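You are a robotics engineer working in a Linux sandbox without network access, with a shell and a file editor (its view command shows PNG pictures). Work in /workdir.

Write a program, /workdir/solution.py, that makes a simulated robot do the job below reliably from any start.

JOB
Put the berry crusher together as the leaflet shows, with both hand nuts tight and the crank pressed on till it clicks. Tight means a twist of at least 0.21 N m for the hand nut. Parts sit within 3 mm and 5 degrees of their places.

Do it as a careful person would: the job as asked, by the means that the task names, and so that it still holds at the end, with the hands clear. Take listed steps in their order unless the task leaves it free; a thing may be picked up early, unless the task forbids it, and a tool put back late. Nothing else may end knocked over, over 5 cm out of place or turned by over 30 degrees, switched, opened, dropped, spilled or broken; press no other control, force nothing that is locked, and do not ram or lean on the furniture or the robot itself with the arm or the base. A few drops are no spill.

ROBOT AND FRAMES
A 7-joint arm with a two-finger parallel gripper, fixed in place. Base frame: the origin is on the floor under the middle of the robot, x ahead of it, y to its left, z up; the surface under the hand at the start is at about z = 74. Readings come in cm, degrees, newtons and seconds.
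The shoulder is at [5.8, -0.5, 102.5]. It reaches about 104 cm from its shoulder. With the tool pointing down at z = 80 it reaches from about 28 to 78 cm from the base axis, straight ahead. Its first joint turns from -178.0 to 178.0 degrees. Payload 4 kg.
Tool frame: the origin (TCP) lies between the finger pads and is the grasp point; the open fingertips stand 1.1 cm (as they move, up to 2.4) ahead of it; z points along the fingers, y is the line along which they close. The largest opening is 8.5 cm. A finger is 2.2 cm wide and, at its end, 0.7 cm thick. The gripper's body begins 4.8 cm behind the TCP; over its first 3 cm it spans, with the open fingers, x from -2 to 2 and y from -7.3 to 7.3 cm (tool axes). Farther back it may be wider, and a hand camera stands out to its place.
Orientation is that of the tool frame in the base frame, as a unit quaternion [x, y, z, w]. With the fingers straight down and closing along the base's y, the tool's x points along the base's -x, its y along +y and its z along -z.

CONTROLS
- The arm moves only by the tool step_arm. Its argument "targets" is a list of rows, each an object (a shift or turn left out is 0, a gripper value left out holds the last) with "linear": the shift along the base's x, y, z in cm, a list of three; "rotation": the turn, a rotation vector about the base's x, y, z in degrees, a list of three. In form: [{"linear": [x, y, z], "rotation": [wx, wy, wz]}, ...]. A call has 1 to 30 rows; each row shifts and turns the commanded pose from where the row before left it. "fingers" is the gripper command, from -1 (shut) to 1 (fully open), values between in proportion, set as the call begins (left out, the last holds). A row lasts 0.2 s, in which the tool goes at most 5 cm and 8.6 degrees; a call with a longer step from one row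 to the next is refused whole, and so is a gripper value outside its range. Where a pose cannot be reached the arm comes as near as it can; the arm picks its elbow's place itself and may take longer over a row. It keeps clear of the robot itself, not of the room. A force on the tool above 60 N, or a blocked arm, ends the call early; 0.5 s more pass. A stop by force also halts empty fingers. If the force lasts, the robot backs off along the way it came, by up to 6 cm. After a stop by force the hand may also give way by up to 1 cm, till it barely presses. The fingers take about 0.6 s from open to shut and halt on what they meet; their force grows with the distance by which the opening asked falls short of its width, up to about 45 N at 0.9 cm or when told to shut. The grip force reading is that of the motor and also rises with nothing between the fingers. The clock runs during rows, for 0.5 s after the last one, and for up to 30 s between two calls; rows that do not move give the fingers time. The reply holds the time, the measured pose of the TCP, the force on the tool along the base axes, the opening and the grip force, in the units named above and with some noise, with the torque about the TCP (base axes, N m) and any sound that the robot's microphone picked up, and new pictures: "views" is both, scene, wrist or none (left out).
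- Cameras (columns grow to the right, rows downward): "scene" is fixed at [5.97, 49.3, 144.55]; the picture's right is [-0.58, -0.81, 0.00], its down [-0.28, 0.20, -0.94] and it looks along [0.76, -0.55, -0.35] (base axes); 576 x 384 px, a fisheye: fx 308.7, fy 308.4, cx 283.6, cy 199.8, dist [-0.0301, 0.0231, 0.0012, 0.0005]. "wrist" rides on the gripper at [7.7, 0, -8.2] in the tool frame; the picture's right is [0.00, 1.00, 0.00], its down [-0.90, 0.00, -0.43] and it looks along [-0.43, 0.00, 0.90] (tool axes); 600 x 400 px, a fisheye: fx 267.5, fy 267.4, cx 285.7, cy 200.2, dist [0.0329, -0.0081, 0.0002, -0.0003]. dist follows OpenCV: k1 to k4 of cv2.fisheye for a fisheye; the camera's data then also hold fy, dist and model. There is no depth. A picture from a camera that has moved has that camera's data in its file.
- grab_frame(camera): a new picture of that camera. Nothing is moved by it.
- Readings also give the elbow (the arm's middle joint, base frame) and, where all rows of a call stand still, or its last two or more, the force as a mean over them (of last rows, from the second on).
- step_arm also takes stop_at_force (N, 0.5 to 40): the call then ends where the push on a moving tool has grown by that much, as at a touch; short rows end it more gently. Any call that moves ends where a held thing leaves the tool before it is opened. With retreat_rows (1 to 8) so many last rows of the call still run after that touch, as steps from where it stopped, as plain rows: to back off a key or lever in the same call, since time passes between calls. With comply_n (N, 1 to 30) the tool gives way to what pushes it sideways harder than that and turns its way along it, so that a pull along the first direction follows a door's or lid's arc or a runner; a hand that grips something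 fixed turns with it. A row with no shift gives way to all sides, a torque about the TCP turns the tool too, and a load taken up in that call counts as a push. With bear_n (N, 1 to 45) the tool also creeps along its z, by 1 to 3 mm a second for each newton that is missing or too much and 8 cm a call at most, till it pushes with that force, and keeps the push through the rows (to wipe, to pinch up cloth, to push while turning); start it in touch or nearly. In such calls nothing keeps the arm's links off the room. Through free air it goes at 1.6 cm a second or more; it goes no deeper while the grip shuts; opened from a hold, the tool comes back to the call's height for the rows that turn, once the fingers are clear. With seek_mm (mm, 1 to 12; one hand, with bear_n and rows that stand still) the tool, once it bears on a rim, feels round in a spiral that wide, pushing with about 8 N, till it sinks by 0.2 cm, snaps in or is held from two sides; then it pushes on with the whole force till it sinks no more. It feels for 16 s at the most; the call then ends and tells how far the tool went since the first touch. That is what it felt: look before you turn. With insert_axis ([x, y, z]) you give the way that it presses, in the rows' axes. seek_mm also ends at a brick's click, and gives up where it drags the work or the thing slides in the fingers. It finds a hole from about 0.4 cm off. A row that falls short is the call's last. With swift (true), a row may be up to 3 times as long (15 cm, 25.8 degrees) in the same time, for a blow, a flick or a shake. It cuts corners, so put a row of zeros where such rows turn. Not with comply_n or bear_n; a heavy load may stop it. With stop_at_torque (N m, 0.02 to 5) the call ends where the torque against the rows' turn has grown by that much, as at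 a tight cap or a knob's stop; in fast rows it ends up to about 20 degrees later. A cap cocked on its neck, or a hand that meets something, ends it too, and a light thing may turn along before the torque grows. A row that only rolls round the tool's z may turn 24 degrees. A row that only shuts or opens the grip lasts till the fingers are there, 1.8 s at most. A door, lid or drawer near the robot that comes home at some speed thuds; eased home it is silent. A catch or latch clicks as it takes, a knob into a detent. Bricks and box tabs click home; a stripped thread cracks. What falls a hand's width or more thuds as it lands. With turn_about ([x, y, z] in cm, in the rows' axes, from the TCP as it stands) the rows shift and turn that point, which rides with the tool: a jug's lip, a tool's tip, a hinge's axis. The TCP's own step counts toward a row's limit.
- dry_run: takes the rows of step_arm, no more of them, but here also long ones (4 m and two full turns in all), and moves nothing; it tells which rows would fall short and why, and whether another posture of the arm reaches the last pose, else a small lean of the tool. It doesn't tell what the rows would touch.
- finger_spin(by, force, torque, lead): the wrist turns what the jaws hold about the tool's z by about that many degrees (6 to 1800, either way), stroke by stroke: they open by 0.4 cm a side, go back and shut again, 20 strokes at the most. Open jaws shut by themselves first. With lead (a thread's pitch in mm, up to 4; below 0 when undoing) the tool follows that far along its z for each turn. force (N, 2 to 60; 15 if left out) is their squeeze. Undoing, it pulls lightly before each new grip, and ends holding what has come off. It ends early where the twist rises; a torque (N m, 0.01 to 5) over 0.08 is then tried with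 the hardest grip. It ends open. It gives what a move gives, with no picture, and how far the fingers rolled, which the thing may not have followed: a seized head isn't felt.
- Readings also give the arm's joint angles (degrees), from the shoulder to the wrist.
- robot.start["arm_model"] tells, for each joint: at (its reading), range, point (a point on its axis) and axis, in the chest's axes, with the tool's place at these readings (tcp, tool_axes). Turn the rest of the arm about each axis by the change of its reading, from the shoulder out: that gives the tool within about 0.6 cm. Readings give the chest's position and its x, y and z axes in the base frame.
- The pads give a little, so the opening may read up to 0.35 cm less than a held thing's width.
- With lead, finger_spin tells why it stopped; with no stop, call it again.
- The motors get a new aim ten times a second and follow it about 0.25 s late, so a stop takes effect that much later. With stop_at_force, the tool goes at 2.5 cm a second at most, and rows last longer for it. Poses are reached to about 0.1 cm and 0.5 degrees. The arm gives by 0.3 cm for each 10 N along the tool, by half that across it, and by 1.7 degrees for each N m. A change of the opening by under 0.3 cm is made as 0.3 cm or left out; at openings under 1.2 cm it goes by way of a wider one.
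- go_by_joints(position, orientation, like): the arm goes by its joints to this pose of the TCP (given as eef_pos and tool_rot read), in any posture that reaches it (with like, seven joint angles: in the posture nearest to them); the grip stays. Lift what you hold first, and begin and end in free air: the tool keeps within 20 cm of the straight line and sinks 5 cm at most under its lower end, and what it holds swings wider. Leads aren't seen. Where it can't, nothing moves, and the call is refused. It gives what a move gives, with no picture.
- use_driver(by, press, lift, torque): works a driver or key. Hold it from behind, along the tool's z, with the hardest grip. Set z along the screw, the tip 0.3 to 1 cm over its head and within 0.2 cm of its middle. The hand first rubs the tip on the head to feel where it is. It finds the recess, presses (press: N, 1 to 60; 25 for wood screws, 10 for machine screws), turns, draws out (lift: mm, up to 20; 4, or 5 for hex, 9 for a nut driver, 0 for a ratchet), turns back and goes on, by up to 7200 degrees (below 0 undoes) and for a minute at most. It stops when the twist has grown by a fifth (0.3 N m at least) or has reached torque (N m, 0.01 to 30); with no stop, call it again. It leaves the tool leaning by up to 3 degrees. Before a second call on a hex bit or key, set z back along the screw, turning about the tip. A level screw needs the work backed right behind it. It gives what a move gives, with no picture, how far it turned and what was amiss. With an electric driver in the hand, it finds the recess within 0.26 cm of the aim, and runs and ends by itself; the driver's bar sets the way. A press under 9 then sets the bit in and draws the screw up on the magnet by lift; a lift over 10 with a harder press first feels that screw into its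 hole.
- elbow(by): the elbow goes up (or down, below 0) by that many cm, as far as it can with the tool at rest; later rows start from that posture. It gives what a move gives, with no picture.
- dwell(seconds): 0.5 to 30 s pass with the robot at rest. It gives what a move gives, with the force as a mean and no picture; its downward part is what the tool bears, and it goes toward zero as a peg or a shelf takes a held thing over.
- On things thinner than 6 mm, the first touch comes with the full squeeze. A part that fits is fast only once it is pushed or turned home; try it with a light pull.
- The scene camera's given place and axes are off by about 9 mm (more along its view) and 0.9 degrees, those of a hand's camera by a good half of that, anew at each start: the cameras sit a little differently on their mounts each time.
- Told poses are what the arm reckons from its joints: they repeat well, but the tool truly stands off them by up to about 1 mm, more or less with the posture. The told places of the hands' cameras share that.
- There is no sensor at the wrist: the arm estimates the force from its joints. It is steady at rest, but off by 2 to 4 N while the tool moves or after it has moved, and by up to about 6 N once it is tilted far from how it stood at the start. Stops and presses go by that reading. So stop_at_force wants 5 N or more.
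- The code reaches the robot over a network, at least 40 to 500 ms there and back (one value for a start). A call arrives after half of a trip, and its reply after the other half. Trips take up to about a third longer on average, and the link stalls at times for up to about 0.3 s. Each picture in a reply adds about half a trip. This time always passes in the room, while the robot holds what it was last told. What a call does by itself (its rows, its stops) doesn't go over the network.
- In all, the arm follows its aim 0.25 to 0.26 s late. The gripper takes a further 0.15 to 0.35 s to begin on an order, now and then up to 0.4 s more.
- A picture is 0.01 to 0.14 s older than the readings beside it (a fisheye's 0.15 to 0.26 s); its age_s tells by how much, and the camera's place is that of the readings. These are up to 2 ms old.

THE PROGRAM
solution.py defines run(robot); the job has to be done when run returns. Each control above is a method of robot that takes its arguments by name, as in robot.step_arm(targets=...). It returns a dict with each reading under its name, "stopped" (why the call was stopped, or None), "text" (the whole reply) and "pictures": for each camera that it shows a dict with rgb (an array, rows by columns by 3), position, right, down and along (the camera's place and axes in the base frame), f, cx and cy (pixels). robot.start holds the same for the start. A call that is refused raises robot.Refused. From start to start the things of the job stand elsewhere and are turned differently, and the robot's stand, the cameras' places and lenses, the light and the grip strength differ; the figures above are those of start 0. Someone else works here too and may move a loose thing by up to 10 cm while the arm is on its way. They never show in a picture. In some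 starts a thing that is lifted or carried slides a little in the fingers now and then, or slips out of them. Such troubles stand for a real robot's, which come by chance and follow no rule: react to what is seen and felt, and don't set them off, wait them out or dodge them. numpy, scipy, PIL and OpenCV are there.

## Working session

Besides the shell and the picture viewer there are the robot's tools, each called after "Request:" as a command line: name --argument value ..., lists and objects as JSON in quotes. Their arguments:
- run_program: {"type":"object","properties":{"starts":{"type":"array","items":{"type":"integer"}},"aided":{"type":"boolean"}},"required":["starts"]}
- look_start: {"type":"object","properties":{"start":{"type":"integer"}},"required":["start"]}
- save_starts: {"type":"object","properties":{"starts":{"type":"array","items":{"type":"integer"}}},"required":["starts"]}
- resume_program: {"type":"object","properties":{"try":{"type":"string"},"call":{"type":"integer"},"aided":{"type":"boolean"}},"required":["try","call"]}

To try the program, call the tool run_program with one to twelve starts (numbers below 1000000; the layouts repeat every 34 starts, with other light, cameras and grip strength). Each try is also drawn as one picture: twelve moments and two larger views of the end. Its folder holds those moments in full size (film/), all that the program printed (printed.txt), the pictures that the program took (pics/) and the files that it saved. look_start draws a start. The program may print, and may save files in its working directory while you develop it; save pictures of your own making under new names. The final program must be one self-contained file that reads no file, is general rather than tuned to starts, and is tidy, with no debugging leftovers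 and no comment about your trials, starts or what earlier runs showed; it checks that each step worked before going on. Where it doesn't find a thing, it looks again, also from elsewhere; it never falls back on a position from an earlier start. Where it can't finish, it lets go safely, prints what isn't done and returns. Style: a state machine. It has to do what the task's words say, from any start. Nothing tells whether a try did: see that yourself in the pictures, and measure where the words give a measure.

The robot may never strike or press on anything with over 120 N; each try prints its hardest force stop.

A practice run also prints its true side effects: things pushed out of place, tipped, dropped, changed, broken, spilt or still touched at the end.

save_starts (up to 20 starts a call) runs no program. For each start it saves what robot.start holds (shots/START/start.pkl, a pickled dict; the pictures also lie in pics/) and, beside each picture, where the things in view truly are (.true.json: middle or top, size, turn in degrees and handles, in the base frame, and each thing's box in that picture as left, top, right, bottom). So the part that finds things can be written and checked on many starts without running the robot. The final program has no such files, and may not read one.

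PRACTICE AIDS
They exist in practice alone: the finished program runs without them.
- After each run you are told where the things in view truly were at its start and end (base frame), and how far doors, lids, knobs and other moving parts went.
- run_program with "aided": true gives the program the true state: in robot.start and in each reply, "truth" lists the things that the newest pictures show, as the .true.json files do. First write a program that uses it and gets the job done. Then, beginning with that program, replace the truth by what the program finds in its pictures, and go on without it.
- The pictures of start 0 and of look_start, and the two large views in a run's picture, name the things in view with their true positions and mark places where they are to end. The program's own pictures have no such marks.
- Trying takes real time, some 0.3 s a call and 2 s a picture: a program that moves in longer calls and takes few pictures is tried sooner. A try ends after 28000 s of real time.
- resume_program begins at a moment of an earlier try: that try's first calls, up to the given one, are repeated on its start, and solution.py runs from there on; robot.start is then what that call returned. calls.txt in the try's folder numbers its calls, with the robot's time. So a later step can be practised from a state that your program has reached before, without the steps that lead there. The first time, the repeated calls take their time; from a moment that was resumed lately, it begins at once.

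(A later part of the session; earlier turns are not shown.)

```bash
cd /workdir && cat src/f_plan.py
```

```text
# ------------------------------------------------------------ grasp planning

# across: the part's axis along which the pads close; point: the middle of the pinch; depth: of the fingertips beyond
# it; final: the part can be fitted with this grip; round_: the pinch may be rolled about the part's own axis;
# cost: grows as a grip gets slighter, as it must be where there is little room.
Grip = collections.namedtuple('Grip', 'across point depth width opening final round_ cost', defaults=(False, False, 0))

GRIPS = {
    'bearing': (Grip(X, (0, 0, 2.3), 1.1, 2.0, 3.8, True), Grip(X, (0, 0, 1.1), 1.1, 2.0, 3.8),
                Grip(Y, (0, 0, 2.0), 1.0, 3.1, 4.8), Grip(Z, (0, 0, 1.71), 1.0, 3.4, 5.0),
                Grip(Z, (0, 0, 1.71), -0.6, 3.4, 4.4, cost=300),
                *(Grip(X, (0, y, z), 0.3, 2.0, 3.0, cost=300) for y in (-1.1, 1.1) for z in (0.6, 2.8))),
    'board': (Grip(X, (0, 0, 4.5), 1.0, 0.45, 2.2, True), Grip(Z, (0, 0, 2.775), 1.0, 5.55, 7.0),
              *(Grip(X, (0, y, z), 1.0, 0.45, 2.2) for y, z in ((0, 1.05), (3.8, 2.775), (-3.8, 2.775)))),
    'idle roller': (Grip(X, (0, 0, 0), 0.5, 4.38, 5.8, True, True),),
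    'drive roller': (Grip(X, (0, 0, 0), 0.5, 4.38, 5.8, True, True),),
    'keeper': (Grip(X, (0, 0, 1.45), 0.42, 1.8, 3.4, True), Grip(Z, (0, 2.37, 0.95), 1.0, 1.9, 3.4),
               *(Grip(X, (0, y, 1.35), 0.3, 1.8, 2.8, cost=300) for y in (-3.4, 3.4))),
    'nut': (Grip(X, (0.09, 0, 2.0), 0.8, 2.57, 4.2, True), Grip(Y, (0.3, 0, 2.0), 0.8, 2.62, 4.2)),
    'hopper': (Grip(Y, (0, 0, 5.9), 1.2, 7.6, FULL_OPENING, True),),
    'crank': tuple(Grip(X, (0, -0.1 - out, 0), 0.42, 2.6, 4.2 - 0.4 * out, True, True, 70 * out)
                   for out in (0, 0.6, 1.2, 1.5, 1.7, 1.9))}

# place: the part's pose in the frame's axes; way: the direction in which it goes in;
# entry: how far before its place it can first touch; short: how far before its place the fingers must let go.
Step = collections.namedtuple('Step', 'name place entry short way', defaults=(0.0, -Z))

STEPS = (
    *(Step('bearing', pose((sx * NOTCH_X, sy * WALL_Y, NOTCH_FLOOR), 90), 3.3) for sx, sy in CORNERS),
    *(Step('board', pose((sx * GROOVE_X, 0, GROOVE_FLOOR)), 5.55) for sx in SIGNS),
    Step('idle roller', pose((NOTCH_X, 0, SHAFT_Z)), 3.8, 2.1),
    Step('drive roller', pose((-NOTCH_X, 0, SHAFT_Z)), 3.8, 2.1),
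    *(Step('keeper', pose((0, sy * WALL_Y, 10.3), 90), 2.2) for sy in SIGNS),
    *(Step('nut', pose((0, sy * WALL_Y, 12.2)), 1.2) for sy in SIGNS),
    Step('hopper', pose((0, 0, WALL_TOP)), 3.1),
    Step('crank', pose((-NOTCH_X, -9.75, SHAFT_Z)), 1.8, way=Y))

# tool: its pose in the part's axes; aligned: that pose once the pads have squared the part up.
Pinch = collections.namedtuple('Pinch', 'grip tool aligned cost final')

# pick: the tool's pose on the table; in_hand: the part's pose in the tool frame; goal: where the part is to go.
Plan = collections.namedtuple('Plan', 'thing grip pick in_hand goal final')


def lean_of(tool):
    return 180 - tilt_of(tool)


@functools.lru_cache(maxsize=None)
def pinches(name):
    """All ways to pinch a part."""
    found, spins = [], range(0, 360, 72 if name == 'nut' else 360)
    for grip in GRIPS[name]:
        ahead = -X if grip.across[2] else -Z
        rolls = (0, 10, -10, 20, -20, 30, -30) if grip.round_ else (0, 7, -7, 14, -14) if grip.width < 5 else (0,)
        for side, pitch, roll in itertools.product(SIGNS, range(-180, 180, 6), rolls):
            square = np.array([np.cross(side * grip.across, ahead), side * grip.across, ahead]).T
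            tool, aligned = (backed(pose(grip.point, R), R[:, 2], fingertip(grip.width) - grip.depth) for R in (
                square @ rot(X * r) @ rot(-Y * pitch) for r in (roll, roll * (name == 'crank'))))
            askew = 0 if grip.round_ else abs(roll)
            final = grip.final and (grip.round_ or name == 'board' or (not askew and -27 < pitch < 15))
            cost = grip.cost + 3 * askew + 0.5 * max(0, pitch) * final
            found += [Pinch(grip, pose(turn=spin) @ tool, pose(turn=spin) @ aligned, cost, final) for spin in spins]
    return found


def table_gap(tool, width):
    """The height of the hand's lowest point, for a pose given over the table's top."""
    return (hand_points(round(width, 1)) @ tool[2, :3]).min() + tool[2, 3]


class Planner:
    """Chooses grasps that the arm reaches and that keep the hand clear of everything else."""
    RELEASE, TABLE_GAP, MOST_LEAN = 0.8, 0.12, 56

    def __init__(self, kinematics, scene):
        self.kinematics, self.scene = kinematics, scene

    @property
    def table(self):
        return pose(self.scene.frame.pose[2, 3] * Z)

    def clearance(self, tool, width, *but):
        """The gap between the hand and the nearest thing."""
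        points, gap = apply(tool, hand_points(round(width, 1))), np.inf
        for model, T in self.scene.others(*but):
            local = apply(inv(T), points)
            local = local[np.linalg.norm(local - model.centre, axis=1) < model.radius + 2.5]
            if len(local):
                gap = min(gap, model.depth(local).min())
        return gap

    def reaches(self, *poses):
        return all(map(self.kinematics.is_easy, poses)) and self.kinematics.joints(poses[0]) is not None

    def can_pick(self, thing, grip, tool, least=0.1):
        """Gives the gap that is left round the hand, or 0 where it is under the least or the arm doesn't reach."""
        near, gap = backed(tool, tool[:3, 2], 6), np.inf
        if not all(map(self.kinematics.is_easy, (tool, backed(tool, -Z, 4), near))):
            return 0.0
        for T in (tool, backed(tool, tool[:3, 2], 2.5), near, backed(near, -Z, 3.5), backed(near, -Z, 7)):
            gap = min(gap, self.clearance(T, grip.opening, thing))
            if gap < least:
                return 0.0
        return gap if self.reaches(tool) else 0.0

    def can_visit(self, tool, width):
        return self.reaches(tool) and all(self.clearance(backed(tool, -Z, up), width) > 2 for up in (0, 3, 6, 9))

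    def can_fit(self, thing, step, grip, in_hand, goal):
        way = self.scene.frame.pose[:3, :3] @ step.way
        tool = backed(goal @ inv(in_hand), way, step.short)
        if lean_of(tool) > (1 if thing.name == 'nut' else 33):
            return False
        hover = backed(tool, way, step.entry - step.short + 0.6)
        return self.reaches(tool, hover) and all(
            self.clearance(T, min(FULL_OPENING, grip.width + self.RELEASE), thing) > -0.02 for T in (tool, hover))

    def goals(self, thing, step):
        """The part's place, in each of the ways round that fit."""
        turns = range(0, 360, 18) if thing.name == 'nut' else range(0, 360, thing.period)
        return [self.scene.frame.pose @ step.place @ pose(turn=turn) for turn in turns]

    def twist(self, tool):
        """How far the last joint stands from its middle."""
        return abs(self.kinematics.polar(tool)[3])

    def awkwardness(self, step, tool):
        if step.name == 'crank':
            wanted = self.scene.frame.pose @ pointing_down((0, 0, 0), -90, 12)
            return 1.5 * apart(wanted, pose(turn=tool[:3, :3]))[1]
        return lean_of(tool) + 0.1 * self.twist(tool)

    def off_table(self, pinch, *rests):
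        """The pinch, shifted to keep the hand off the table with the part at rest in these poses; or None."""
        for rest, at_pick in zip(rests, (True, False)):
            tool = rest @ (pinch.tool if at_pick else pinch.aligned)
            if lean_of(tool) > self.MOST_LEAN:
                return None
            lift = max(0.0, self.TABLE_GAP - min(table_gap(tool, w) for w in (pinch.grip.width, pinch.grip.opening)))
            if lift > (1.2 if not pinch.final or lean_of(tool) > 33 else 0.2):
                return None
            shift = pose(lift * rest[2, :3])
            pinch = pinch._replace(tool=shift @ pinch.tool, aligned=shift @ pinch.aligned, cost=pinch.cost + 10 * lift)
        return pinch

    def turning_pinches(self, thing, rest, most_turns):
        """Pinches that take a part from its pose of rest to a stance: (cost, pinch, stance), the best first."""
        found = []
        for pinch in pinches(thing.name):
            if rest[2, :3] @ pinch.tool[:3, 2] > -0.5:
                continue
            for stance in thing.stances:
                level = abs(stance.pose[2, :3] @ pinch.aligned[:3, 1]) < 0.1
                both = level and stance.turns <= most_turns and self.off_table(pinch, rest, stance.pose)
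                if both:
                    leans = lean_of(rest @ both.tool), lean_of(stance.pose @ both.aligned)
                    found.append((60 + 150 * stance.turns + both.cost + max(leans), both, stance))
        return sorted(found, key=lambda f: f[0])

    def plan(self, thing, step=None, clear_of=None):
        """The best grasp with which the part can be fitted, or else set down where it is better to take."""
        rest, goals = inv(self.table) @ thing.pose, self.goals(thing, step) if step else ()
        options = self.turning_pinches(thing, rest, thing.turns)
        for pinch in pinches(thing.name):
            pinch = goals and pinch.final and rest[2, :3] @ pinch.tool[:3, 2] < -0.5 and self.off_table(pinch, rest)
            for goal in goals if pinch and goals[0][2, :3] @ pinch.aligned[:3, 2] < -0.83 else ():
                cost = pinch.cost + lean_of(rest @ pinch.tool) + self.awkwardness(step, goal @ pinch.aligned)
                options.append((cost, pinch, goal))
        gaps, searches, best = {}, collections.Counter(), (np.inf, None)
        for cost, pinch, goal in sorted(options, key=lambda o: o[0]):
            if cost >= best[0]:
                break
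            tool, in_hand, final = thing.pose @ pinch.tool, inv(pinch.aligned), not isinstance(goal, Stance)
            if id(pinch) not in gaps:
                gaps[id(pinch)] = self.can_pick(thing, pinch.grip, tool)
            cost += 40 * max(0.0, 0.7 - gaps[id(pinch)]) + 0.03 * self.twist(tool)
            if not gaps[id(pinch)] or cost >= best[0] or searches[id(goal)] >= 4:
                continue
            if not final:
                searches[id(goal)] += 1
                goal = self.spot_for(thing, pinch.grip, in_hand, goal, clear_of)
            if goal is not None and (not final or self.can_fit(thing, step, pinch.grip, in_hand, goal)):
                best = (cost, Plan(thing, pinch.grip, tool, in_hand, goal, final))
        return best

    def clearing(self, part):
        """A grasp that takes the nearest loose part away from one that can't be got at; or None."""
        def gap(other):
            return other.model.depth(apply(inv(other.pose) @ part.pose, part.model.probe)).min()

        neighbours = [t for t in self.scene.loose() if t in self.scene.parts and t is not part and gap(t) < 3]
        return next(filter(None, (self.plan(t, clear_of=part)[1] for t in sorted(neighbours, key=gap))), None)

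    def spot_for(self, thing, grip, in_hand, stance, clear_of=None):
        """A pose on bare table, in easy reach, at which a part can be set down in this stance and taken anew."""
        scene, room = self.scene, self.scene.room(thing, clear_of)
        onward = [pinch for _, pinch, _ in self.turning_pinches(thing, stance.pose, stance.turns - 1)[:6]]
        half = np.ptp(apply(stance.pose, thing.model.vertices)[:, :2], axis=0) / 2
        radius = np.linalg.norm((scene.cells - self.kinematics.shoulder)[..., :2], axis=2)
        inland = cv2.distanceTransform(scene.top.astype(np.uint8), cv2.DIST_L2, 5) * scene.CELL
        cost = np.linalg.norm(scene.cells - thing.middle, axis=2)
        cost -= 6 * np.minimum(room, half.max() + 4) + 3 * np.minimum(inland, 12)
        cost[(room < half.min() + 1.5) | (radius < 36) | (radius > (76 if clear_of else 68))] = np.inf
        second_best = None
        while np.isfinite(cost.min()):
            spot = scene.cells[np.unravel_index(cost.argmin(), cost.shape)]
            goals = [pose(spot, self.kinematics.azimuth(spot) + yaw) @ stance.pose for yaw in range(0, 360, 20)]
            for goal in sorted(goals, key=lambda g: self.strain(g @ inv(in_hand))):
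                if scene.on_map(room, apply(goal, thing.model.vertices)).min() >= 1.5 \
                        and self.can_pick(thing, grip, goal @ inv(in_hand), 0.5):
                    if not onward or any(self.can_pick(thing, p.grip, goal @ p.tool, 0.7) for p in onward):
                        return goal
                    if second_best is None and stance.turns != thing.turns:
                        second_best = goal
            cost[np.linalg.norm(scene.cells - spot, axis=2) < 4] = np.inf
        return second_best

    def strain(self, tool):
        """How far a pose is from the easy ones, with the fingers down or outward and the wrist untwisted."""
        outward = rot(Z * self.kinematics.azimuth(tool[:3, 3])) @ X
        return self.twist(tool) - 300 * (tool[:3, 2] @ outward)

    def resting_place(self, thing, grip, in_hand):
        """Where a part can be set down as it lies in the hand, upright if that can be; or None."""
        for stance in thing.stances:
            tool = stance.pose @ inv(in_hand)
            if lean_of(tool) < self.MOST_LEAN and table_gap(tool, grip.width) > -0.5:
                goal = self.spot_for(thing, grip, in_hand, stance)
                if goal is not None:
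                    return goal
        return None
```

```bash
cd /workdir && cat src/g_task.py
```

```text
# --------------------------------------------------------- the state machine

class GiveUp(Exception):
    """The job can't be finished."""


class Assembly:
    """Each state is a method that gives the next state."""
    TRAVEL, NUT_TORQUE = 22.0, 0.35
    TURNS = (-55, 0, 55)
    CALIBRATION_VIEWS = ((-100, 10), (-40, -15), (15, 8), (100, 10), (60, -20))
    SURVEY_VIEWS = ((6, -14), (4, -38), (-16, -40), (-18, 0), (-16, 30), (4, 34), (6, 12))

    def __init__(self, robot):
        self.arm = Arm(robot)
        self.kinematics, self.rig = self.arm.kinematics, self.arm.rig
        self.scene = Scene(self.kinematics.shoulder)
        self.planner = Planner(self.kinematics, self.scene)
        self.views = [View(self.rig, robot.start['pictures']['wrist'], self.arm.width)]
        self.to_do = list(STEPS)
        self.plan = self.lost = self.trouble = None
        self.in_hand = self.frame_here = None
        self.felt_home, self.nut_turns, self.tries = False, 0, collections.Counter()

    def run(self):
        state = self.find_frame
        while state:
            try:
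                state = state()
            except Dropped:
                state = self.dropped
            except (Blocked, self.arm.robot.Refused):
                state = self.back_off
            except GiveUp as why:
                state = self.finish if self.trouble or not self.arm.held_width else self.set_aside
                self.trouble = self.trouble or str(why)

    # ---- helpers

    @property
    def step(self):
        return self.to_do[0]

    @property
    def thing(self):
        return self.plan.thing

    @property
    def table_z(self):
        return self.rig.table_z

    def count(self, what, limit):
        """Count an attempt at something within the present step."""
        self.tries[len(self.to_do), what] += 1
        if self.tries[len(self.to_do), what] > limit:
            raise GiveUp(f'{what} did not work in {limit} tries')
        return self.tries[len(self.to_do), what]

    def strictness(self, at_first):
        """How good a fit is asked for: less, when new searches keep ending in the same doubt."""
        return max(at_first - 0.06 * max(0, self.tries[len(self.to_do), 'keeping a part in sight'] - 1), at_first - 0.2)

    def is_entered(self, T):
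        """Whether a part at this pose stands in the mouth of the present step's place, or deeper."""
        return T is not None and apart(T, self.scene.frame.pose @ self.step.place)[0] < self.step.entry + 1

    def travel(self, T, height=None, **options):
        """Go to a pose over the top of everything, and take a picture there."""
        fitted_top = max([apply(t.pose, t.model.vertices)[:, 2].max() for t in self.scene.things if t.fitted] + [0])
        height = max(self.table_z + self.TRAVEL, fitted_top + 8.5) if height is None else height
        return self.arm.travel(T, height, look=True, **options)

    def aimed_at(self, point, heading, pitch, distance):
        """The tool's pose at which the camera looks at a point from that far."""
        turned = pointing_down((0, 0, 0), heading, pitch)
        camera = turned @ self.rig.camera
        return self.kinematics.eased(pose(point - camera[:3, 2] * distance - camera[:3, 3], turned[:3, :3]))

    def overhead(self, azimuth, radius):
        """An easy pose high over the table."""
        position = self.kinematics.shoulder + rot(Z * azimuth) @ X * np.clip(radius, 38, 52)
        return pointing_down([*position[:2], self.table_z + 32], azimuth, -12)

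    def look_over(self, point, heading, height=31.0):
        """A picture from high above a point, or from as near to that as the arm comes."""
        radius = np.clip(self.kinematics.radius(point), 34, 62)
        position = self.kinematics.shoulder + rot(Z * self.kinematics.azimuth(point)) @ X * radius
        T = pointing_down([*position[:2], self.table_z + height], heading, -14)
        return self.travel(self.kinematics.eased(T))

    def aside(self, tool, thing):
        """Between the fingers a board is seen edge-on, so it is looked at from a little toward the frame's middle."""
        across = unit(tool[:3, 1] * [1, 1, 0])
        side = np.sign(across @ (self.scene.frame.pose - tool)[:3, 3]) * (thing.name == 'board')
        return self.kinematics.eased(backed(tool, -side * across, 5.5))

    def green_spot(self, view):
        patches = [p for p, _ in colour_patches(view, 'green', self.table_z + 6, 20)
                   if 25 < self.kinematics.radius(p) < 85]
        if not patches:
            return None
        points = view.on_level(np.argwhere(view.colours['green'] > 50)[:, ::-1], self.table_z + 6)
        points = points[np.linalg.norm(points - patches[0], axis=1) < 22]
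        return np.r_[np.percentile(points, [3, 97], axis=0).mean(axis=0)[:2], self.table_z]

    # ---- getting to know the table

    def find_frame(self):
        attempt = self.count('finding the frame', 7)
        spot = self.green_spot(self.views[-1])
        if spot is None:
            spot = self.kinematics.shoulder + rot(Z * 40 * (attempt // 2) * (-1) ** attempt) @ X * 52
        azimuth = self.kinematics.azimuth(spot)
        self.arm.go_by_joints(self.overhead(azimuth, self.kinematics.radius(spot) - 6))
        view = self.arm.look()
        self.views.append(view)
        spot = self.green_spot(view)
        if spot is None:
            return self.find_frame
        self.rig.table_colour = view.table
        find_pads(self.views)
        frame = self.scene.frame
        starts = [pose(spot, azimuth + yaw) for yaw in range(-60, 61, 3)]
        T = search([view], frame.model, starts, level_grid(4, 0.4))[0][1]
        T = refine([view], frame.model, T, (2, 2, 1, 0.1, 0.1, 10), reaches=(6, 5, 4, 3, 2))
        if agreement([view], frame.model, T)[0] < 0.65:
            return self.find_frame
        frame.pose, self.views = T, [view]
        return self.calibrate_camera

    def calibrate_camera(self):
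        frame = self.scene.frame
        for heading, pitch in self.CALIBRATION_VIEWS:
            T = self.aimed_at(apply(frame.pose, (0, 0, 11.5)), yaw_of(frame.pose) + heading, pitch, 22.5)
            self.views.append(self.travel(T, height=0))
        frame.pose = calibrate(self.views, frame.model, frame.pose)
        self.rig.table_z = frame.pose[2, 3]
        return self.survey if agreement(self.views, frame.model, frame.pose)[0] > 0.65 else self.find_frame

    def sweep(self, turn):
        """Pictures of the whole table."""
        frame = self.scene.frame.pose
        return [self.look_over(apply(frame, (x, y, 0)), yaw_of(frame) + turn) for x, y in self.SURVEY_VIEWS]

    def survey(self):
        """Find everything on the table; while something is missing, look again with the hand turned."""
        scene, attempt = self.scene, self.count('surveying the table', 6)
        self.views += self.sweep(self.TURNS[attempt % 3])
        scene.take_stock(self.views)
        if scene.missing() and attempt < 3:
            return self.survey
        self.views.clear()
        return self.choose

    def look_for(self):
        """Search for a lost thing round where it was last seen, then all over the table."""
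        thing, scene = self.lost, self.scene
        attempt = self.count(f'finding the {thing.name}', 20)
        near, turn = thing.last_seen if attempt % 4 else None, self.TURNS[attempt % 3]
        if near is None:
            views = self.sweep(turn)
        else:
            views = [self.look_over(near, self.kinematics.azimuth(near) + turn + side, self.TRAVEL + 3)
                     for side in (-60, 60)]
        if thing.home and scene.find_at_home(views, thing, near):
            return self.choose
        if not scene.find(views, thing, near, fallen=True):
            return self.look_for
        return self.examine

    def close_look(self, thing, turn):
        """A free pose from which the camera sees a part from near and from that side; or None."""
        poses = (self.aimed_at(thing.middle, self.kinematics.azimuth(thing.middle) + turn, 8, distance)
                 for distance in (17, 19, 22, 26, 30) if distance > 2.2 * thing.model.radius)
        return next((T for T in poses if self.planner.can_visit(T, self.arm.width)), None)

    def examine(self):
        """Look at a found part from near and from three open sides, to tell how it lies."""
        thing = self.lost
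        poses = {turn: T for turn in range(-140, 141, 20) if (T := self.close_look(thing, turn)) is not None}
        sight = {turn: self.scene.in_sight((T @ self.rig.camera)[:3, 3], thing) for turn, T in poses.items()}
        turns = max(itertools.combinations(poses, 3), default=tuple(poses),
                    key=lambda c: sum(sight[turn] - abs(turn) / 2000 for turn in c) + min(*np.diff(c), 100) / 120)
        views = [self.travel(poses[turn]) for turn in turns]
        return self.choose if not views or self.scene.settle(views, thing) else self.look_for

    # ---- taking a part

    def choose(self):
        if self.trouble or not self.to_do:
            return self.finish
        self.count(f'fitting the {self.step.name}', 24)
        loose = [t for t in self.scene.named(self.step.name) if not t.fitted]
        loose = [t for t in loose if self.is_entered(t.pose)] or loose
        plans = [self.planner.plan(t, self.step) for t in loose if t.pose is not None]
        self.plan = min(plans, key=lambda p: p[0], default=(0, None))[1]
        if self.plan:
            return self.inspect
        attempt = self.count(f'finding a grasp of the {self.step.name}', 9)
        thing = min(loose, key=lambda t: t.pose is not None)
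        if thing.pose is not None and attempt % 2 == 0:
            self.plan = self.planner.clearing(thing)
        return self.inspect if self.plan else self.lose(thing)

    def lose(self, thing):
        self.count('keeping a part in sight', 14)
        self.scene.forget(thing)
        self.lost = thing
        return self.look_for

    def inspect(self):
        """Look at the part from above and from near, since it or a neighbour may have been moved."""
        arm, scene, thing, seen = self.arm, self.scene, self.thing, False
        for from_above in (True, False):
            pick, before = self.plan.pick, thing.pose
            near = backed(pick, pick[:3, 2], 6)
            if from_above:
                above = pose([*near[:2, 3], max(near[2, 3], self.table_z + self.TRAVEL)], near[:3, :3])
                above = self.kinematics.eased(above)
                view = self.travel(self.aside(above, thing), opening=self.plan.grip.opening)
                moved = [t for t in scene.loose() if t is not thing and scene.seems_gone(view, t)
                         and np.linalg.norm(t.middle - thing.middle) < t.model.radius + 18]
                for other in moved:
                    scene.find_again([view], other, other.middle)
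                if moved and not self.planner.can_pick(thing, self.plan.grip, pick):
                    return self.choose
            else:
                view = arm.move(above, near, look=True)
            seen = scene.confirm([view], thing, self.strictness(0.56 if seen else 0.68), just_seen=seen)
            if not seen and (scene.seems_gone(view, thing) if from_above
                             else scene.in_sight(view.camera[:3, 3], thing) > 0.3):
                return self.lose(thing)
            self.plan = self.plan._replace(pick=thing.pose @ inv(before) @ pick)
        return self.grasp

    def grasp(self):
        arm, plan, thing = self.arm, self.plan, self.thing
        arm.move(backed(plan.pick, plan.pick[:3, 2], 3.5), pace=1.0)
        arm.follow([plan.pick], pace=0.5, stop_at_force=10)
        if apart(arm.tool, plan.pick)[0] > 0.3:
            return self.withdraw
        view = arm.look(opening=0)
        if not -0.45 < arm.width - plan.grip.width < (0.25 if plan.final else 0.7):
            return self.withdraw
        T = view.tool @ plan.in_hand
        T[2, 3] = thing.pose[2, 3]
        others = self.scene.others(thing)
        T = refine([view], thing.model, T, (0.15, 0.15, 0.005, 0.15, 0.15, 0.3), others)
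        enough = self.strictness(0.48 if thing.model.radius > 5.5 else 0.6)
        if plan.final and agreement([view], thing.model, T, others)[0] < enough:
            return self.withdraw
        way_in = -Z if thing.holder else arm.aim[:3, 2]
        self.in_hand, arm.held_width, thing.holder = inv(view.tool) @ T, arm.width, None
        if plan.final and self.is_entered(thing.pose):
            return self.insert
        arm.move(backed(arm.aim, way_in, 4), pace=1.0)
        return self.carry

    def withdraw(self):
        """The grasp went wrong: leave the part and look for it anew."""
        self.arm.open(self.plan.grip.opening)
        self.arm.move(backed(self.arm.tool, self.arm.tool[:3, 2], 6), pace=1.3)
        return self.lose(self.thing)

    def measure_hold(self, view):
        """Follow a slide of the part: between the pads it most likely sinks, but may shift and turn in their plane."""
        model, held, across = self.thing.model, view.tool @ self.in_hand, view.tool[:3, 1]
        down = unit(across * across[2] - Z)
        axes = np.array([np.cross(across, down), across, down]).T

        def fit(T, spread, doubt):
            T = refine([view], model, T, spread, axes=axes)
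            return agreement([view], model, T)[0] - doubt, T

        sinking, sliding = (0.01, 0.01, 0.3, 0.1, 0.1, 0.1), (0.3, 0.02, 0.3, 0.2, 5, 0.2)
        options = [(agreement([view], model, held)[0], held), fit(held, sliding, 0.18)]
        options += [fit(backed(held, down, -sunk), sinking, 0.08) for sunk in (0, 0.3, 0.6, 0.9)]
        if best_of(options)[0] < 0.62:
            starts = [view.tool @ pose(turn=rot(Y * angle)) @ self.in_hand for angle in range(-45, 46, 3)]
            shifts = level_grid(2.0, 0.1)[:, [0, 2, 1]] @ axes.T
            options += [fit(T, sliding, 0.25) for _, T in search([view], model, starts, shifts)[:4]]
        self.in_hand = inv(view.tool) @ best_of(options)[1]

    def dropped(self):
        self.thing.pose = self.arm.tool @ self.in_hand
        if self.plan.final and self.is_entered(self.thing.pose):
            return self.release
        self.arm.open(FULL_OPENING / 2)
        return self.finish if self.trouble else self.lose(self.thing)

    def back_off(self):
        """A move went wrong: rise, and take up the step anew. A part that sticks in its place is let go."""
        arm, kinematics = self.arm, self.kinematics
        self.count('moving freely', 5)
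        stuck = arm.follow([backed(arm.tool, -Z, 4)], pace=1.0, stop_at_force=25)
        if stuck and arm.held_width and self.is_entered(arm.tool @ self.in_hand):
            return self.release
        arm.follow([kinematics.eased(backed(arm.tool, -Z, 4))], pace=1.0, stop_at_force=25)
        if arm.is_cramped:
            arm.go_by_joints(self.overhead(kinematics.azimuth(arm.tool[:3, 3]), kinematics.radius(arm.tool[:3, 3])))
        if arm.held_width:
            return self.carry
        return self.find_frame if self.scene.cells is None else self.choose

    # ---- fitting it

    @property
    def way(self):
        return self.scene.frame.pose[:3, :3] @ self.step.way if self.plan.final else -Z

    def tool_at(self, distance):
        """The tool's pose at which the part is that far before its place."""
        goal = self.frame_here @ inv(self.scene.frame.pose) @ self.plan.goal
        return backed(goal @ inv(self.in_hand), self.way, distance)

    def left_to_go(self):
        return (self.tool_at(0) - self.arm.tool)[:3, 3] @ self.way

    def tool_at_mouth(self):
        return self.tool_at(self.step.entry + 0.45 if self.plan.final else 1.2)

    def tool_hovering(self):
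        return backed(self.tool_at_mouth(), -Z, 1.3 if self.way[2] < -0.5 else 3.0)

    def carry(self):
        self.frame_here = self.scene.frame.pose
        self.travel(self.tool_hovering())
        return self.align

    def align(self):
        """Measure the part in the hand and the frame under it, and bring the part to the mouth of its place."""
        frame, view, before = self.scene.frame, self.arm.view, self.in_hand
        self.measure_hold(view)
        slid = apart(before, self.in_hand)
        if slid[1] > 4 and not self.plan.final:
            return self.set_aside
        if not self.plan.final:
            self.arm.move(self.tool_at_mouth(), pace=0.6)
            return self.set_down
        if (slid > (0.2, 2)).any() \
                and not self.planner.can_fit(self.thing, self.step, self.plan.grip, self.in_hand, self.plan.goal):
            return self.set_aside
        if (slid > (0.5, 4)).any():
            self.count('holding the part still', 8)
            self.arm.move(self.tool_hovering(), pace=0.6, look=True)
            return self.align
        others = [(t.model, t.pose) for t in self.scene.things if t.fitted]
        self.frame_here = refine([view], frame.model, frame.pose, (0.1, 0.1, 0.03, 0.001, 0.001, 0.2),
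                                 others + [(self.thing.model, view.tool @ self.in_hand)])
        self.arm.move(self.tool_at_mouth(), pace=0.6)
        return self.insert

    def insert(self):
        """Push the part in: a nut as far as its thread, the crank as far as its catch."""
        arm, step = self.arm, self.step
        goal, enough, slack, force = {'nut': (0.3, 0.95, 0, 6), 'crank': (0.5, 1.2, 0, 16)}.get(
            step.name, (step.short or -0.35, step.short + 0.2, 0.4, 16))
        for attempt, pace in enumerate((0.3 if slack else 0.15, 0.12, 0.15)):
            if attempt == 2:
                arm.feel_in(self.way)
            arm.follow([backed(arm.aim, self.way, goal - self.left_to_go()) if attempt == 2 else self.tool_at(goal)],
                       pace=pace, stop_at_force=force)
            if attempt == 2 and apart(arm.tool, self.tool_at(0))[1] > 5:
                break
            if self.left_to_go() < enough + slack * (attempt > 0):
                return {'nut': self.tighten, 'crank': self.press}.get(step.name, self.release)
        return self.unjam

    def unjam(self):
        """Draw the part back to measure anew; every other time, grasp it anew too."""
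        out = backed(self.arm.tool, self.way, self.step.entry + 0.45 - self.left_to_go())
        self.arm.move(out, self.tool_hovering(), pace=0.6, look=True)
        return self.align if self.count(f'getting the {self.step.name} in', 6) % 2 else self.set_aside

    def set_aside(self):
        """Carry the part to a free spot; one from a holder goes back there if it still lies well in the hand."""
        thing, plan = self.thing, self.plan
        self.count(f'setting the {thing.name} down', 8)
        back = thing.home and plan.final and apart(plan.in_hand, self.in_hand)[1] < 10
        spot = None if back else self.planner.resting_place(thing, plan.grip, self.in_hand)
        self.plan = plan._replace(goal=thing.pose if spot is None else spot, final=False)
        return self.carry

    def set_down(self):
        self.arm.follow([self.tool_at(-0.3)], pace=0.2, stop_at_force=7)
        return self.release

    def tighten(self):
        """Spin the nut down its stud until the twist has risen."""
        arm = self.arm
        self.count('tightening the nut', 12)
        arm.held_width = None
        reply = arm.call('finger_spin', by=720, force=15, torque=self.NUT_TORQUE, lead=10 * THREAD_PITCH)
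        self.nut_turns += reply['fingers rolled'] / 360
        if arm.width < self.plan.grip.width:
            return self.release
        if 'torque asked' in (reply['stopped'] or ''):
            self.felt_home = self.nut_turns > THREAD_TURNS - 2 or self.left_to_go() < 0.4
            return self.release if self.felt_home else self.unscrew
        left = min(self.left_to_go(), (THREAD_TURNS - self.nut_turns) * THREAD_PITCH)
        stud = (self.frame_here @ self.step.place)[:2, 3]
        arm.move(pose([*stud, self.tool_at(max(left, 0))[2, 3]], arm.aim[:3, :3]), pace=0.2)
        return self.tighten

    def unscrew(self):
        """The nut has bound before its seat: take it off again."""
        arm = self.arm
        self.count('unscrewing the nut', 6)
        arm.call('finger_spin', by=-720, force=30, lead=-10 * THREAD_PITCH)
        if arm.width > self.plan.grip.width + 0.3:
            return self.unscrew
        arm.look(opening=0)
        arm.held_width, self.nut_turns = self.plan.grip.width, 0
        arm.move(backed(arm.tool, -Z, 3), pace=0.5)
        return self.set_aside

    def press(self):
        """Press the crank on until it clicks."""
        arm = self.arm
        arm.heard, start = '', backed(arm.aim, self.way, -self.left_to_go())
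        for overshoot in (1.2, 2.2, 3.2):
            arm.follow([backed(start, self.way, -overshoot)], pace=0.15, stop_at_force=40)
            self.felt_home = 'snap' in arm.heard or 'click' in arm.heard
            if self.felt_home:
                arm.move(arm.tool, pace=0.4)
                return self.release
        return self.unjam

    def release(self):
        arm = self.arm
        self.thing.pose = self.plan.goal
        arm.open(min(FULL_OPENING, max(arm.width, self.plan.grip.width + Planner.RELEASE)))
        arm.move(backed(arm.tool, arm.tool[:3, 2], 5), pace=1.3, look=True)
        if self.plan.final and self.thing.name == 'board':
            self.travel(self.aside(backed(arm.tool, -Z, 3), self.thing), height=0)
        return self.verify if self.plan.final else self.choose

    def seat_fits(self, view):
        """The part as fitted in its place, and at the likeliest spot short of it: two (quality, pose) pairs."""
        thing, fits = self.thing, []
        others = self.scene.others(thing, near=thing.middle, within=5)
        turns = range(-36, 36, 9) if thing.name == 'nut' else [0]
        for proud in np.r_[0, np.arange(0.6, self.step.entry + 0.5, 0.3)]:
            starts = [backed(self.plan.goal @ pose(turn=turn), self.way, proud) for turn in turns]
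            T = search([view], thing.model, starts, level_grid(0.1, 0.05), others)[0][1]
            T = refine([view], thing.model, T, (0.05, 0.05, 0.02, 0.5, 0.5, 2), others)
            fits.append((quality([view], thing.model, T, others), T))
        return fits[0], best_of(fits[1:])

    def verify(self):
        """See that the part sits in its place. If it stands proud it is pushed again, if it is gone it is sought."""
        thing, view = self.thing, self.arm.view
        felt_right, self.felt_home = self.felt_home or thing.name not in ('nut', 'crank'), False
        for turn in (None, -50, 50):
            if turn:
                view = self.look_over(thing.middle, self.kinematics.azimuth(thing.middle) + turn, self.TRAVEL + 3)
            seated, proud = self.seat_fits(view)
            if felt_right and (seated[0] > max(0.55, proud[0] - 0.08) or thing.name == 'crank'):
                thing.fitted, self.nut_turns = True, 0
                self.to_do.pop(0)
                return self.choose
        fit, thing.pose = best_of([seated, proud])
        if fit < FAIR_FIT:
            return self.lose(thing)
        self.count(f'pushing the {thing.name} home', 3)
        self.plan = self.plan._replace(pick=thing.pose @ inv(self.plan.in_hand))
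        return self.inspect

    def finish(self):
        with contextlib.suppress(Blocked, Dropped, self.arm.robot.Refused):
            self.arm.open(max(self.arm.width, min(FULL_OPENING, self.arm.width + 1)))
            clear = self.arm.tool
            clear[2, 3] = max(clear[2, 3], self.table_z + 32)
            self.arm.travel(self.kinematics.eased(clear), 0)
        if self.to_do:
            print(f'Stopped: {self.trouble}. Not fitted:', ', '.join(step.name for step in self.to_do))
        else:
            print('The berry crusher is put together.')


def run(robot):
    Assembly(robot).run()
```

```bash
cd /workdir && cat dev/t_log.py dev/t_drop.py dev/harness.py dev/lg dev/chain.py dev/ed.py; ls runs | tail -50; df -h /workdir | tail -1
```

```text
# ===== development logging (not part of the final program)
import pickle,time,traceback
np.set_printoptions(suppress=True,precision=2,linewidth=200)
STOP_AFTER=None; LOG=[]; VERBOSE=True; LINES=[]; CALLS=[]
def say(*a): LINES.append(' '.join(str(x) for x in a))
def d6(A,B):
    "B relative to A, in A's axes"
    D=inv(A)@B; return '%s %s'%(D[:3,3].round(2),rotvec(D).round(1))
class Spy:
    def __init__(s,robot): s._r=robot; s.start=robot.start; s.Refused=robot.Refused; s.n=0; s.job=None
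    def __getattr__(s,name):
        def f(**k):
            try: r=getattr(s._r,name)(**k)
            except s.Refused as e: say('    REFUSED',name,str(e)[:300]); raise
            s.n+=1; j=s.job
            CALLS.append((s.n,name,k,{a:b for a,b in r.items() if a not in('pictures','truth')}))
            extra={a:round(b,2) if isinstance(b,float) else b for a,b in k.items() if a not in('targets','position','orientation','like')}
            if r.get('stopped') or name not in ('step_arm','elbow','go_by_joints') or any(a in k for a in('stop_at_force','bear_n','comply_n','fingers','stop_at_torque')) or name!='elbow' and any(w in r['text'] for w in('heard','sound','thud','click','reach')):
                say('    #%d'%s.n,name,extra,len(k.get('targets',[])),'z %.2f'%r['eef_pos'][2],'F',r.get('mean force',r['wrist_force']),'Tz',r['wrist_torque'][2],'w',r['width'],'g',r['grip_force'],'|',(r.get('stopped') or '')[:45],' / '.join(l for l in r['text'].splitlines() if not l.startswith(('t:','eef_pos','tool_rot','wrist_','width','grip_force','joint angles','elbow:','chest','mean force','joints allow','stopped in')))[:300])
            if 'wrist' in (r.get('pictures') or {}) and j is not None:
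                LOG.append(dict(n=s.n,state=j.state_name,pic=r['pictures']['wrist'],width=r['width'],truth=r.get('truth'),step=len(j.to_do),in_hand=j.in_hand,thing=None if j.plan is None else j.scene.things.index(j.plan.thing),poses=[t.pose for t in j.scene.things],fitted=[t.fitted for t in j.scene.things]))
            return r
        return f
def _wrap(name):
    f=getattr(Assembly,name)
    def g(self,*a,**k):
        self.state_name=name; t0=time.process_time(); n0=self.arm.robot.n
        if name=='choose' and STOP_AFTER is not None and len(STEPS)-len(self.to_do)>=STOP_AFTER: return None
        say('>',name,'#%d t=%.0f'%(n0,self.arm.reply['t']),self.to_do[0].name if self.to_do else '')
        if name in ODD: EVENTS.append('%s#%d(%s)'%(name,n0,self.to_do[0].name if self.to_do else ''))
        SNAPS.append((n0,name,snapshot(self)))
        if name in HOOKS:
            out=HOOKS[name](self)
            if out: return out
        out=f(self,*a,**k); F=self.scene.frame.pose
        if name=='calibrate_camera': say('  frame',F[:3,3],round(yaw_of(F),2),'mount',d6(self.rig.told,self.rig.camera))
        if name=='survey': say('  missing',[t.name for t in self.scene.missing()],'leaflet',self.scene.leaflet.pose is not None)
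        if name=='choose' and self.plan and self.to_do: p=self.plan; say('  at',p.thing.middle,'final',p.final,'' if p.final else 'up %s -> %s at %s'%(p.thing.pose[2,:3],p.goal[2,:3],p.goal[:3,3]),'lean %.0f/%.0f'%(lean_of(p.pick),lean_of(p.goal@inv(p.in_hand))),'cpu %.1f'%(time.process_time()-t0))
        if name=='grasp' and self.arm.held_width: G=self.plan.in_hand; H=self.in_hand; v=self.arm.view; say('  gripped',(H-G)[:3,3],rotvec(H[:3,:3]@G[:3,:3].T).round(1),'w',self.arm.held_width,np.array(agreement([v],self.thing.model,v.tool@H,self.scene.others(self.thing))))
        if name=='inspect' and self.thing.pose is not None: say('  q %.2f'%quality([self.arm.view],self.thing.model,self.thing.pose,self.scene.others(self.thing)),self.thing.middle,round(yaw_of(self.thing.pose),1))
        if name in('look_for','examine'): t=self.lost; say('  found',None if t.pose is None else (t.middle,t.pose[2,:3],round(yaw_of(t.pose))),'last',t.last_seen,'cpu %.1f'%(time.process_time()-t0))
        if name=='align' and self.plan.final: say('  frame_here',d6(F,self.frame_here),'off',d6(self.tool_at_mouth(),self.arm.tool))
        if name in('insert','set_down','tighten','press'): say('  left %.2f'%self.left_to_go(),'off',d6(self.tool_at(0),self.arm.tool))
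        return out
    g.__name__=name; setattr(Assembly,name,g)
ODD=('look_for','withdraw','dropped','back_off','unjam','set_aside','unscrew'); EVENTS=[]; HOOKS={}
for _n,_f in list(vars(Assembly).items()):
    if callable(_f) and _f.__code__.co_argcount==1 and _n not in('run','left_to_go','tool_hovering','tool_at_mouth'): _wrap(_n)
_mh=Assembly.measure_hold
def _measure(self,view):
    G=self.in_hand; _mh(self,view); H=self.in_hand; c=self.thing.model.centre; ok=apart(G,H).max()>1e-3
    say('  hold slid',ok,view.tool[:3,:3]@(apply(H,c)-apply(G,c)),rotvec(H[:3,:3]@G[:3,:3].T).round(1),np.array(agreement([view],self.thing.model,view.tool@H)),'was %.2f'%agreement([view],self.thing.model,view.tool@G)[0])
    if ok: EVENTS.append('slid#%d(%s %.2f %.0f)'%(self.arm.robot.n,self.thing.name,np.linalg.norm(apply(H,c)-apply(G,c)),apart(H,G)[1]))
Assembly.measure_hold=_measure
_sf=Assembly.seat_fits
def _seat(self,view):
    a,b=_sf(self,view); say('  seated %.2f'%a[0],d6(self.plan.goal,a[1]),'proud %.2f at %.1f'%(b[0],(self.plan.goal-b[1])[:3,3]@self.way))
    if a[0]<max(0.55,b[0]-0.08): EVENTS.append('doubt#%d(%s %.2f %.2f)'%(self.arm.robot.n,self.thing.name,a[0],b[0]))
    return a,b
Assembly.seat_fits=_seat
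SNAPS=[]
def snapshot(j):
    sc=j.scene; ix=lambda t: None if t is None else sc.things.index(t)
    plain={k:v for k,v in vars(j).items() if k not in('arm','scene','kinematics','rig','planner','views','to_do','plan','tries','lost')}
    return dict(plain=plain,left=len(j.to_do),tries=dict(j.tries),plan=None if j.plan is None else (ix(j.plan.thing),tuple(j.plan.grip),*j.plan[2:]),lost=ix(j.lost),held=j.arm.held_width,
        things=[({k:v for k,v in vars(t).items() if k not in('holder','model','home','sides','stances')},ix(t.holder)) for t in sc.things],maps=(sc.cells,sc.bare,sc.top,sc.explained),
        rig=dict(vars(j.rig)),correction=j.arm.correction,commanded=j.arm.commanded,heard=j.arm.heard,pic=len(LOG)-1)
def restore(j,s,d):
    sc=j.scene; vars(j).update(s['plain']); j.to_do=list(STEPS[len(STEPS)-s['left']:]); j.tries=collections.Counter(s['tries'])
    for t,(v,h) in zip(sc.things,s['things']): vars(t).update(v); t.holder=None if h is None else sc.things[h]
    if s['plan']: j.plan=Plan(sc.things[s['plan'][0]],Grip(*s['plan'][1]),*s['plan'][2:])
    j.arm.held_width=s.get('held'); j.lost=None if s.get('lost') is None else sc.things[s['lost']]
    sc.cells,sc.bare,sc.top,sc.explained=(*s['maps'],None)[:4]; vars(j.rig).update(s['rig']); j.arm.correction=s['correction']; j.arm.commanded=s['commanded']; j.arm.heard=s['heard']
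    LOG[:]=d['log'][:s['pic']+1]; j.arm.view=View(j.rig,LOG[-1]['pic'],LOG[-1]['width'])
    j.views=[View(j.rig,e['pic'],e['width']) for e in LOG if e['state'] in('find_frame','calibrate_camera','survey')]
def run(robot):
    import glob
    spy=Spy(robot); state=None; first=robot.start
    if robot.start['t']>0:
        head,*code=open('/workdir/dev/resume.txt').read().splitlines(); run_,n,*want=head.split(); d=pickle.load(open(glob.glob(f'/workdir/runs/{run_}*/log.pkl')[0],'rb'))
        spy.start=first=d['start']; job=Assembly(spy); n0,state,snap=[x for x in d['snaps'] if x[0]==int(n) and (not want or x[1]==want[0])][0]
        restore(job,snap,d); job.arm._note(dict(robot.start,pictures={})); spy.n=n0; SNAPS[:]=[x for x in d['snaps'] if x[0]<n0]; CALLS[:]=d['calls'][:n0]
        if len(want)>1: state=want[1]
        job.first_state=getattr(job,state); exec('\n'.join(code),globals(),dict(job=job))
    else: job=Assembly(spy)
    spy.job=job; job.state_name='start'
    try:
        if state: job.find_frame_,job.find_frame=job.find_frame,vars(job).pop('first_state')
        job.run()
    except Exception as e:
        say(traceback.format_exc()[-900:]); print('FAILED',repr(e)); SNAPS.append((spy.n,'end',snapshot(job)))
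        try: job.arm.look()
        except Exception: pass
    print('left',len(job.to_do),'cpu %.0f'%time.process_time(),*EVENTS)
    open('log.txt','w').write('\n'.join(LINES)+'\n')
    for x in SNAPS:
        for k in('find_frame','find_frame_'): x[2]['plain'].pop(k,None)
    pickle.dump(dict(log=LOG,calls=CALLS,snaps=SNAPS,start=dict(first),camera=job.rig.camera,told=job.rig.told,F=job.scene.frame.pose,colour=job.rig.table_colour),open('log.pkl','wb'))


# ===== development: provoke drops to practise the recovery (not part of the final program)
DROP={'board':2,'idle roller':1,'drive roller':1,'hopper':1}; KEEP=('bearing','board','idle roller','drive roller','hopper'); _dropped=set(); TILT=8
STEPS=tuple(s for s in STEPS if s.name in KEEP)
def _drop(job):
    t=job.thing; rng=np.random.default_rng(int(abs(job.scene.frame.pose[0,3])*1000)+len(_dropped))
    if not job.plan.final or (id(t) in _dropped) or sum(id(x) in _dropped for x in job.scene.named(t.name))>=DROP.get(t.name,0): return None
    _dropped.add(id(t)); arm=job.arm; T=backed(arm.tool,-Z,rng.uniform(3,12))
    T=job.kinematics.eased(pose(T[:3,3],rot(np.r_[rng.uniform(-TILT,TILT,2),0])@T[:3,:3]))
    arm.move(T); arm.open(min(8.5,arm.width+1.5)); say('  PROVOKED',T[:3,3],round(lean_of(T))); raise Dropped
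HOOKS['carry']=_drop
import sys; _argv=sys.argv; sys.argv=sys.argv[:1]
exec(open('/workdir/dev/show.py').read()); sys.argv=_argv
_src=open('/workdir/dev/t_log.py').read()
def d6(A,B):
    D=inv(A)@B; return '%s %s'%(D[:3,3].round(2),rotvec(D).round(1))
LOG=[]
exec(_src[_src.index('def restore'):_src.index('def run(robot)')])
class Stub:
    class Refused(Exception): pass
_cache={}
def jobs(run,*states):
    """yields (n, job, d) at each entry of those states"""
    if run not in _cache:
        d=pickle.load(open(f'/workdir/runs/{run}/log.pkl','rb')); r=Stub(); r.start=d['start']; _cache[run]=d,Assembly(r)
    d,job=_cache[run]
    for i,(n,st,snap) in enumerate(d['snaps']):
        if st in states:
            restore(job,snap,d); job.next=[s for _,s,_ in d['snaps'][i+1:i+6] if not s.startswith('tool_')]; job.pic=snap['pic']
            job.pics=lambda k: View(job.rig,d['log'][snap['pic']+k]['pic'],d['log'][snap['pic']+k]['width'])
            job.snap_after=d['snaps'][i+1][2] if i+1<len(d['snaps']) else None
            yield n,job,d
RUNS=[os.path.basename(p[:-8]) for p in sorted(glob.glob('/workdir/runs/*/log.pkl')) if p>='/workdir/runs/014' and '015' not in p] if (os:=__import__('os')) else []
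#!/bin/bash
# lg RUN FROM TO: log between calls, condensed
python3 - "$@" <<'P'
import sys,re,glob
run=sys.argv[1]; a=int(sys.argv[2]) if len(sys.argv)>2 else 0; b=int(sys.argv[3]) if len(sys.argv)>3 else 10**6
n=0
for l in open(glob.glob(f'/workdir/runs/{run}/log.txt')[0]):
    l=l.rstrip(); m=re.search(r'#(\d+)',l)
    if m: n=int(m.group(1))
    if not a<=n<=b: continue
    if re.match(r'> (carry|release|verify|grasp|inspect|align|insert|tool_hovering|tool_at_mouth) ',l): continue
    if re.search(r"'fingers': (-?0\.\d+|1.0)\} .*\|\s*$",l) or re.search(r"stop_at_force': 10\} .*\|\s*$",l): continue
    l=l.replace("'views': 'none', ",'').replace("'views': 'wrist', ",'').replace('step_arm ','').replace("'",'').replace('stop_at_force','saf').replace('the force on the tool chan','force')
    print(re.sub(r' +',' ',l)[:330])
P
exec(open('/workdir/dev/harness.py').read())
rng=np.random.default_rng(int(sys.argv[2]) if len(sys.argv)>2 else 0)
names=sys.argv[1].split(',')
for run in ('017_start47','017_start35','016_start5','016_start23'):
    ex=None; done=set()
    for n,job,d in jobs(run,'choose'):
        sc=job.scene
        if ex is None: ex=sc.top&((sc.bare>0.4)|sc.covered(sc.things,4))
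        sc.explained=ex
        if not job.to_do or job.step.name not in names or len(job.to_do) in done or job.snap_after['plan'] is None: continue
        done.add(len(job.to_do))
        th=sc.things[job.snap_after['plan'][0]]; P0=th.pose; out=[]
        if P0 is None: continue
        room=sc.room(th); th.holder=None; m0=th.middle
        for side in th.sides[1 if not th.home or th.name=='board' else 0:]:
            for _ in range(200):
                T=pose([*(m0[:2]+rng.normal(0,5+_*0.05,2)),sc.frame.pose[2,3]],rng.uniform(0,360))@side.pose
                if sc.on_map(room,apply(T,th.model.vertices)).min()>0.4: break
            th.pose=T; s='%s r%.0f:'%(side.pose[2,:3].round().astype(int),job.kinematics.radius(th.middle)); t0=time.time()
            for k in range(6):
                c,p=job.planner.plan(th,job.step)
                if p is None: s+=' FAIL'; break
                s+=' %.0f/%.0f'%(lean_of(p.pick),lean_of(p.goal@inv(p.in_hand)))
                if p.final: break
                th.pose=p.goal
            else: s+=' LOOP'
            out.append(s+' (%.0fs)'%(time.time()-t0))
        print(run[4:],th.name,' | '.join(out),flush=True)
def sub(path, old, new, count=1):
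    s=open(path).read()
    assert s.count(old)>=1, (path, old[:60])
    open(path,'w').write(s.replace(old,new,count))
def block(path, start, end, new):
    s=open(path).read(); i=s.index(start); j=s.index(end,i+1)
    open(path,'w').write(s[:i]+new+s[j:])
A,B,C,D,E,F,G=['/workdir/src/'+n+'.py' for n in('a_geometry','b_models','c_vision','d_arm','e_scene','f_plan','g_task')]
L='/workdir/dev/t_log.py'
019_start45
019_start46
019_start50
019_start59
019_start60
019_start61
019_start67
020_start45
021_start48
021_start49
021_start51
021_start52
021_start53
021_start78
022_start16
022_start20
022_start21
022_start22
022_start24
022_start8
023_start22
024_start22
025_start22
026_start27
026_start28
026_start29
026_start30
026_start31
026_start32
026_start33
026_start36
027_start29
028_start102
028_start103
028_start105
028_start106
028_start107
028_start108
028_start109
028_start110
028_start111
028_start113
028_start114
028_start115
029_start0
029_start12
029_start14
029_start3
029_start7
029_start8
/dev/vda        252G  7.3G   74G   9% /
```

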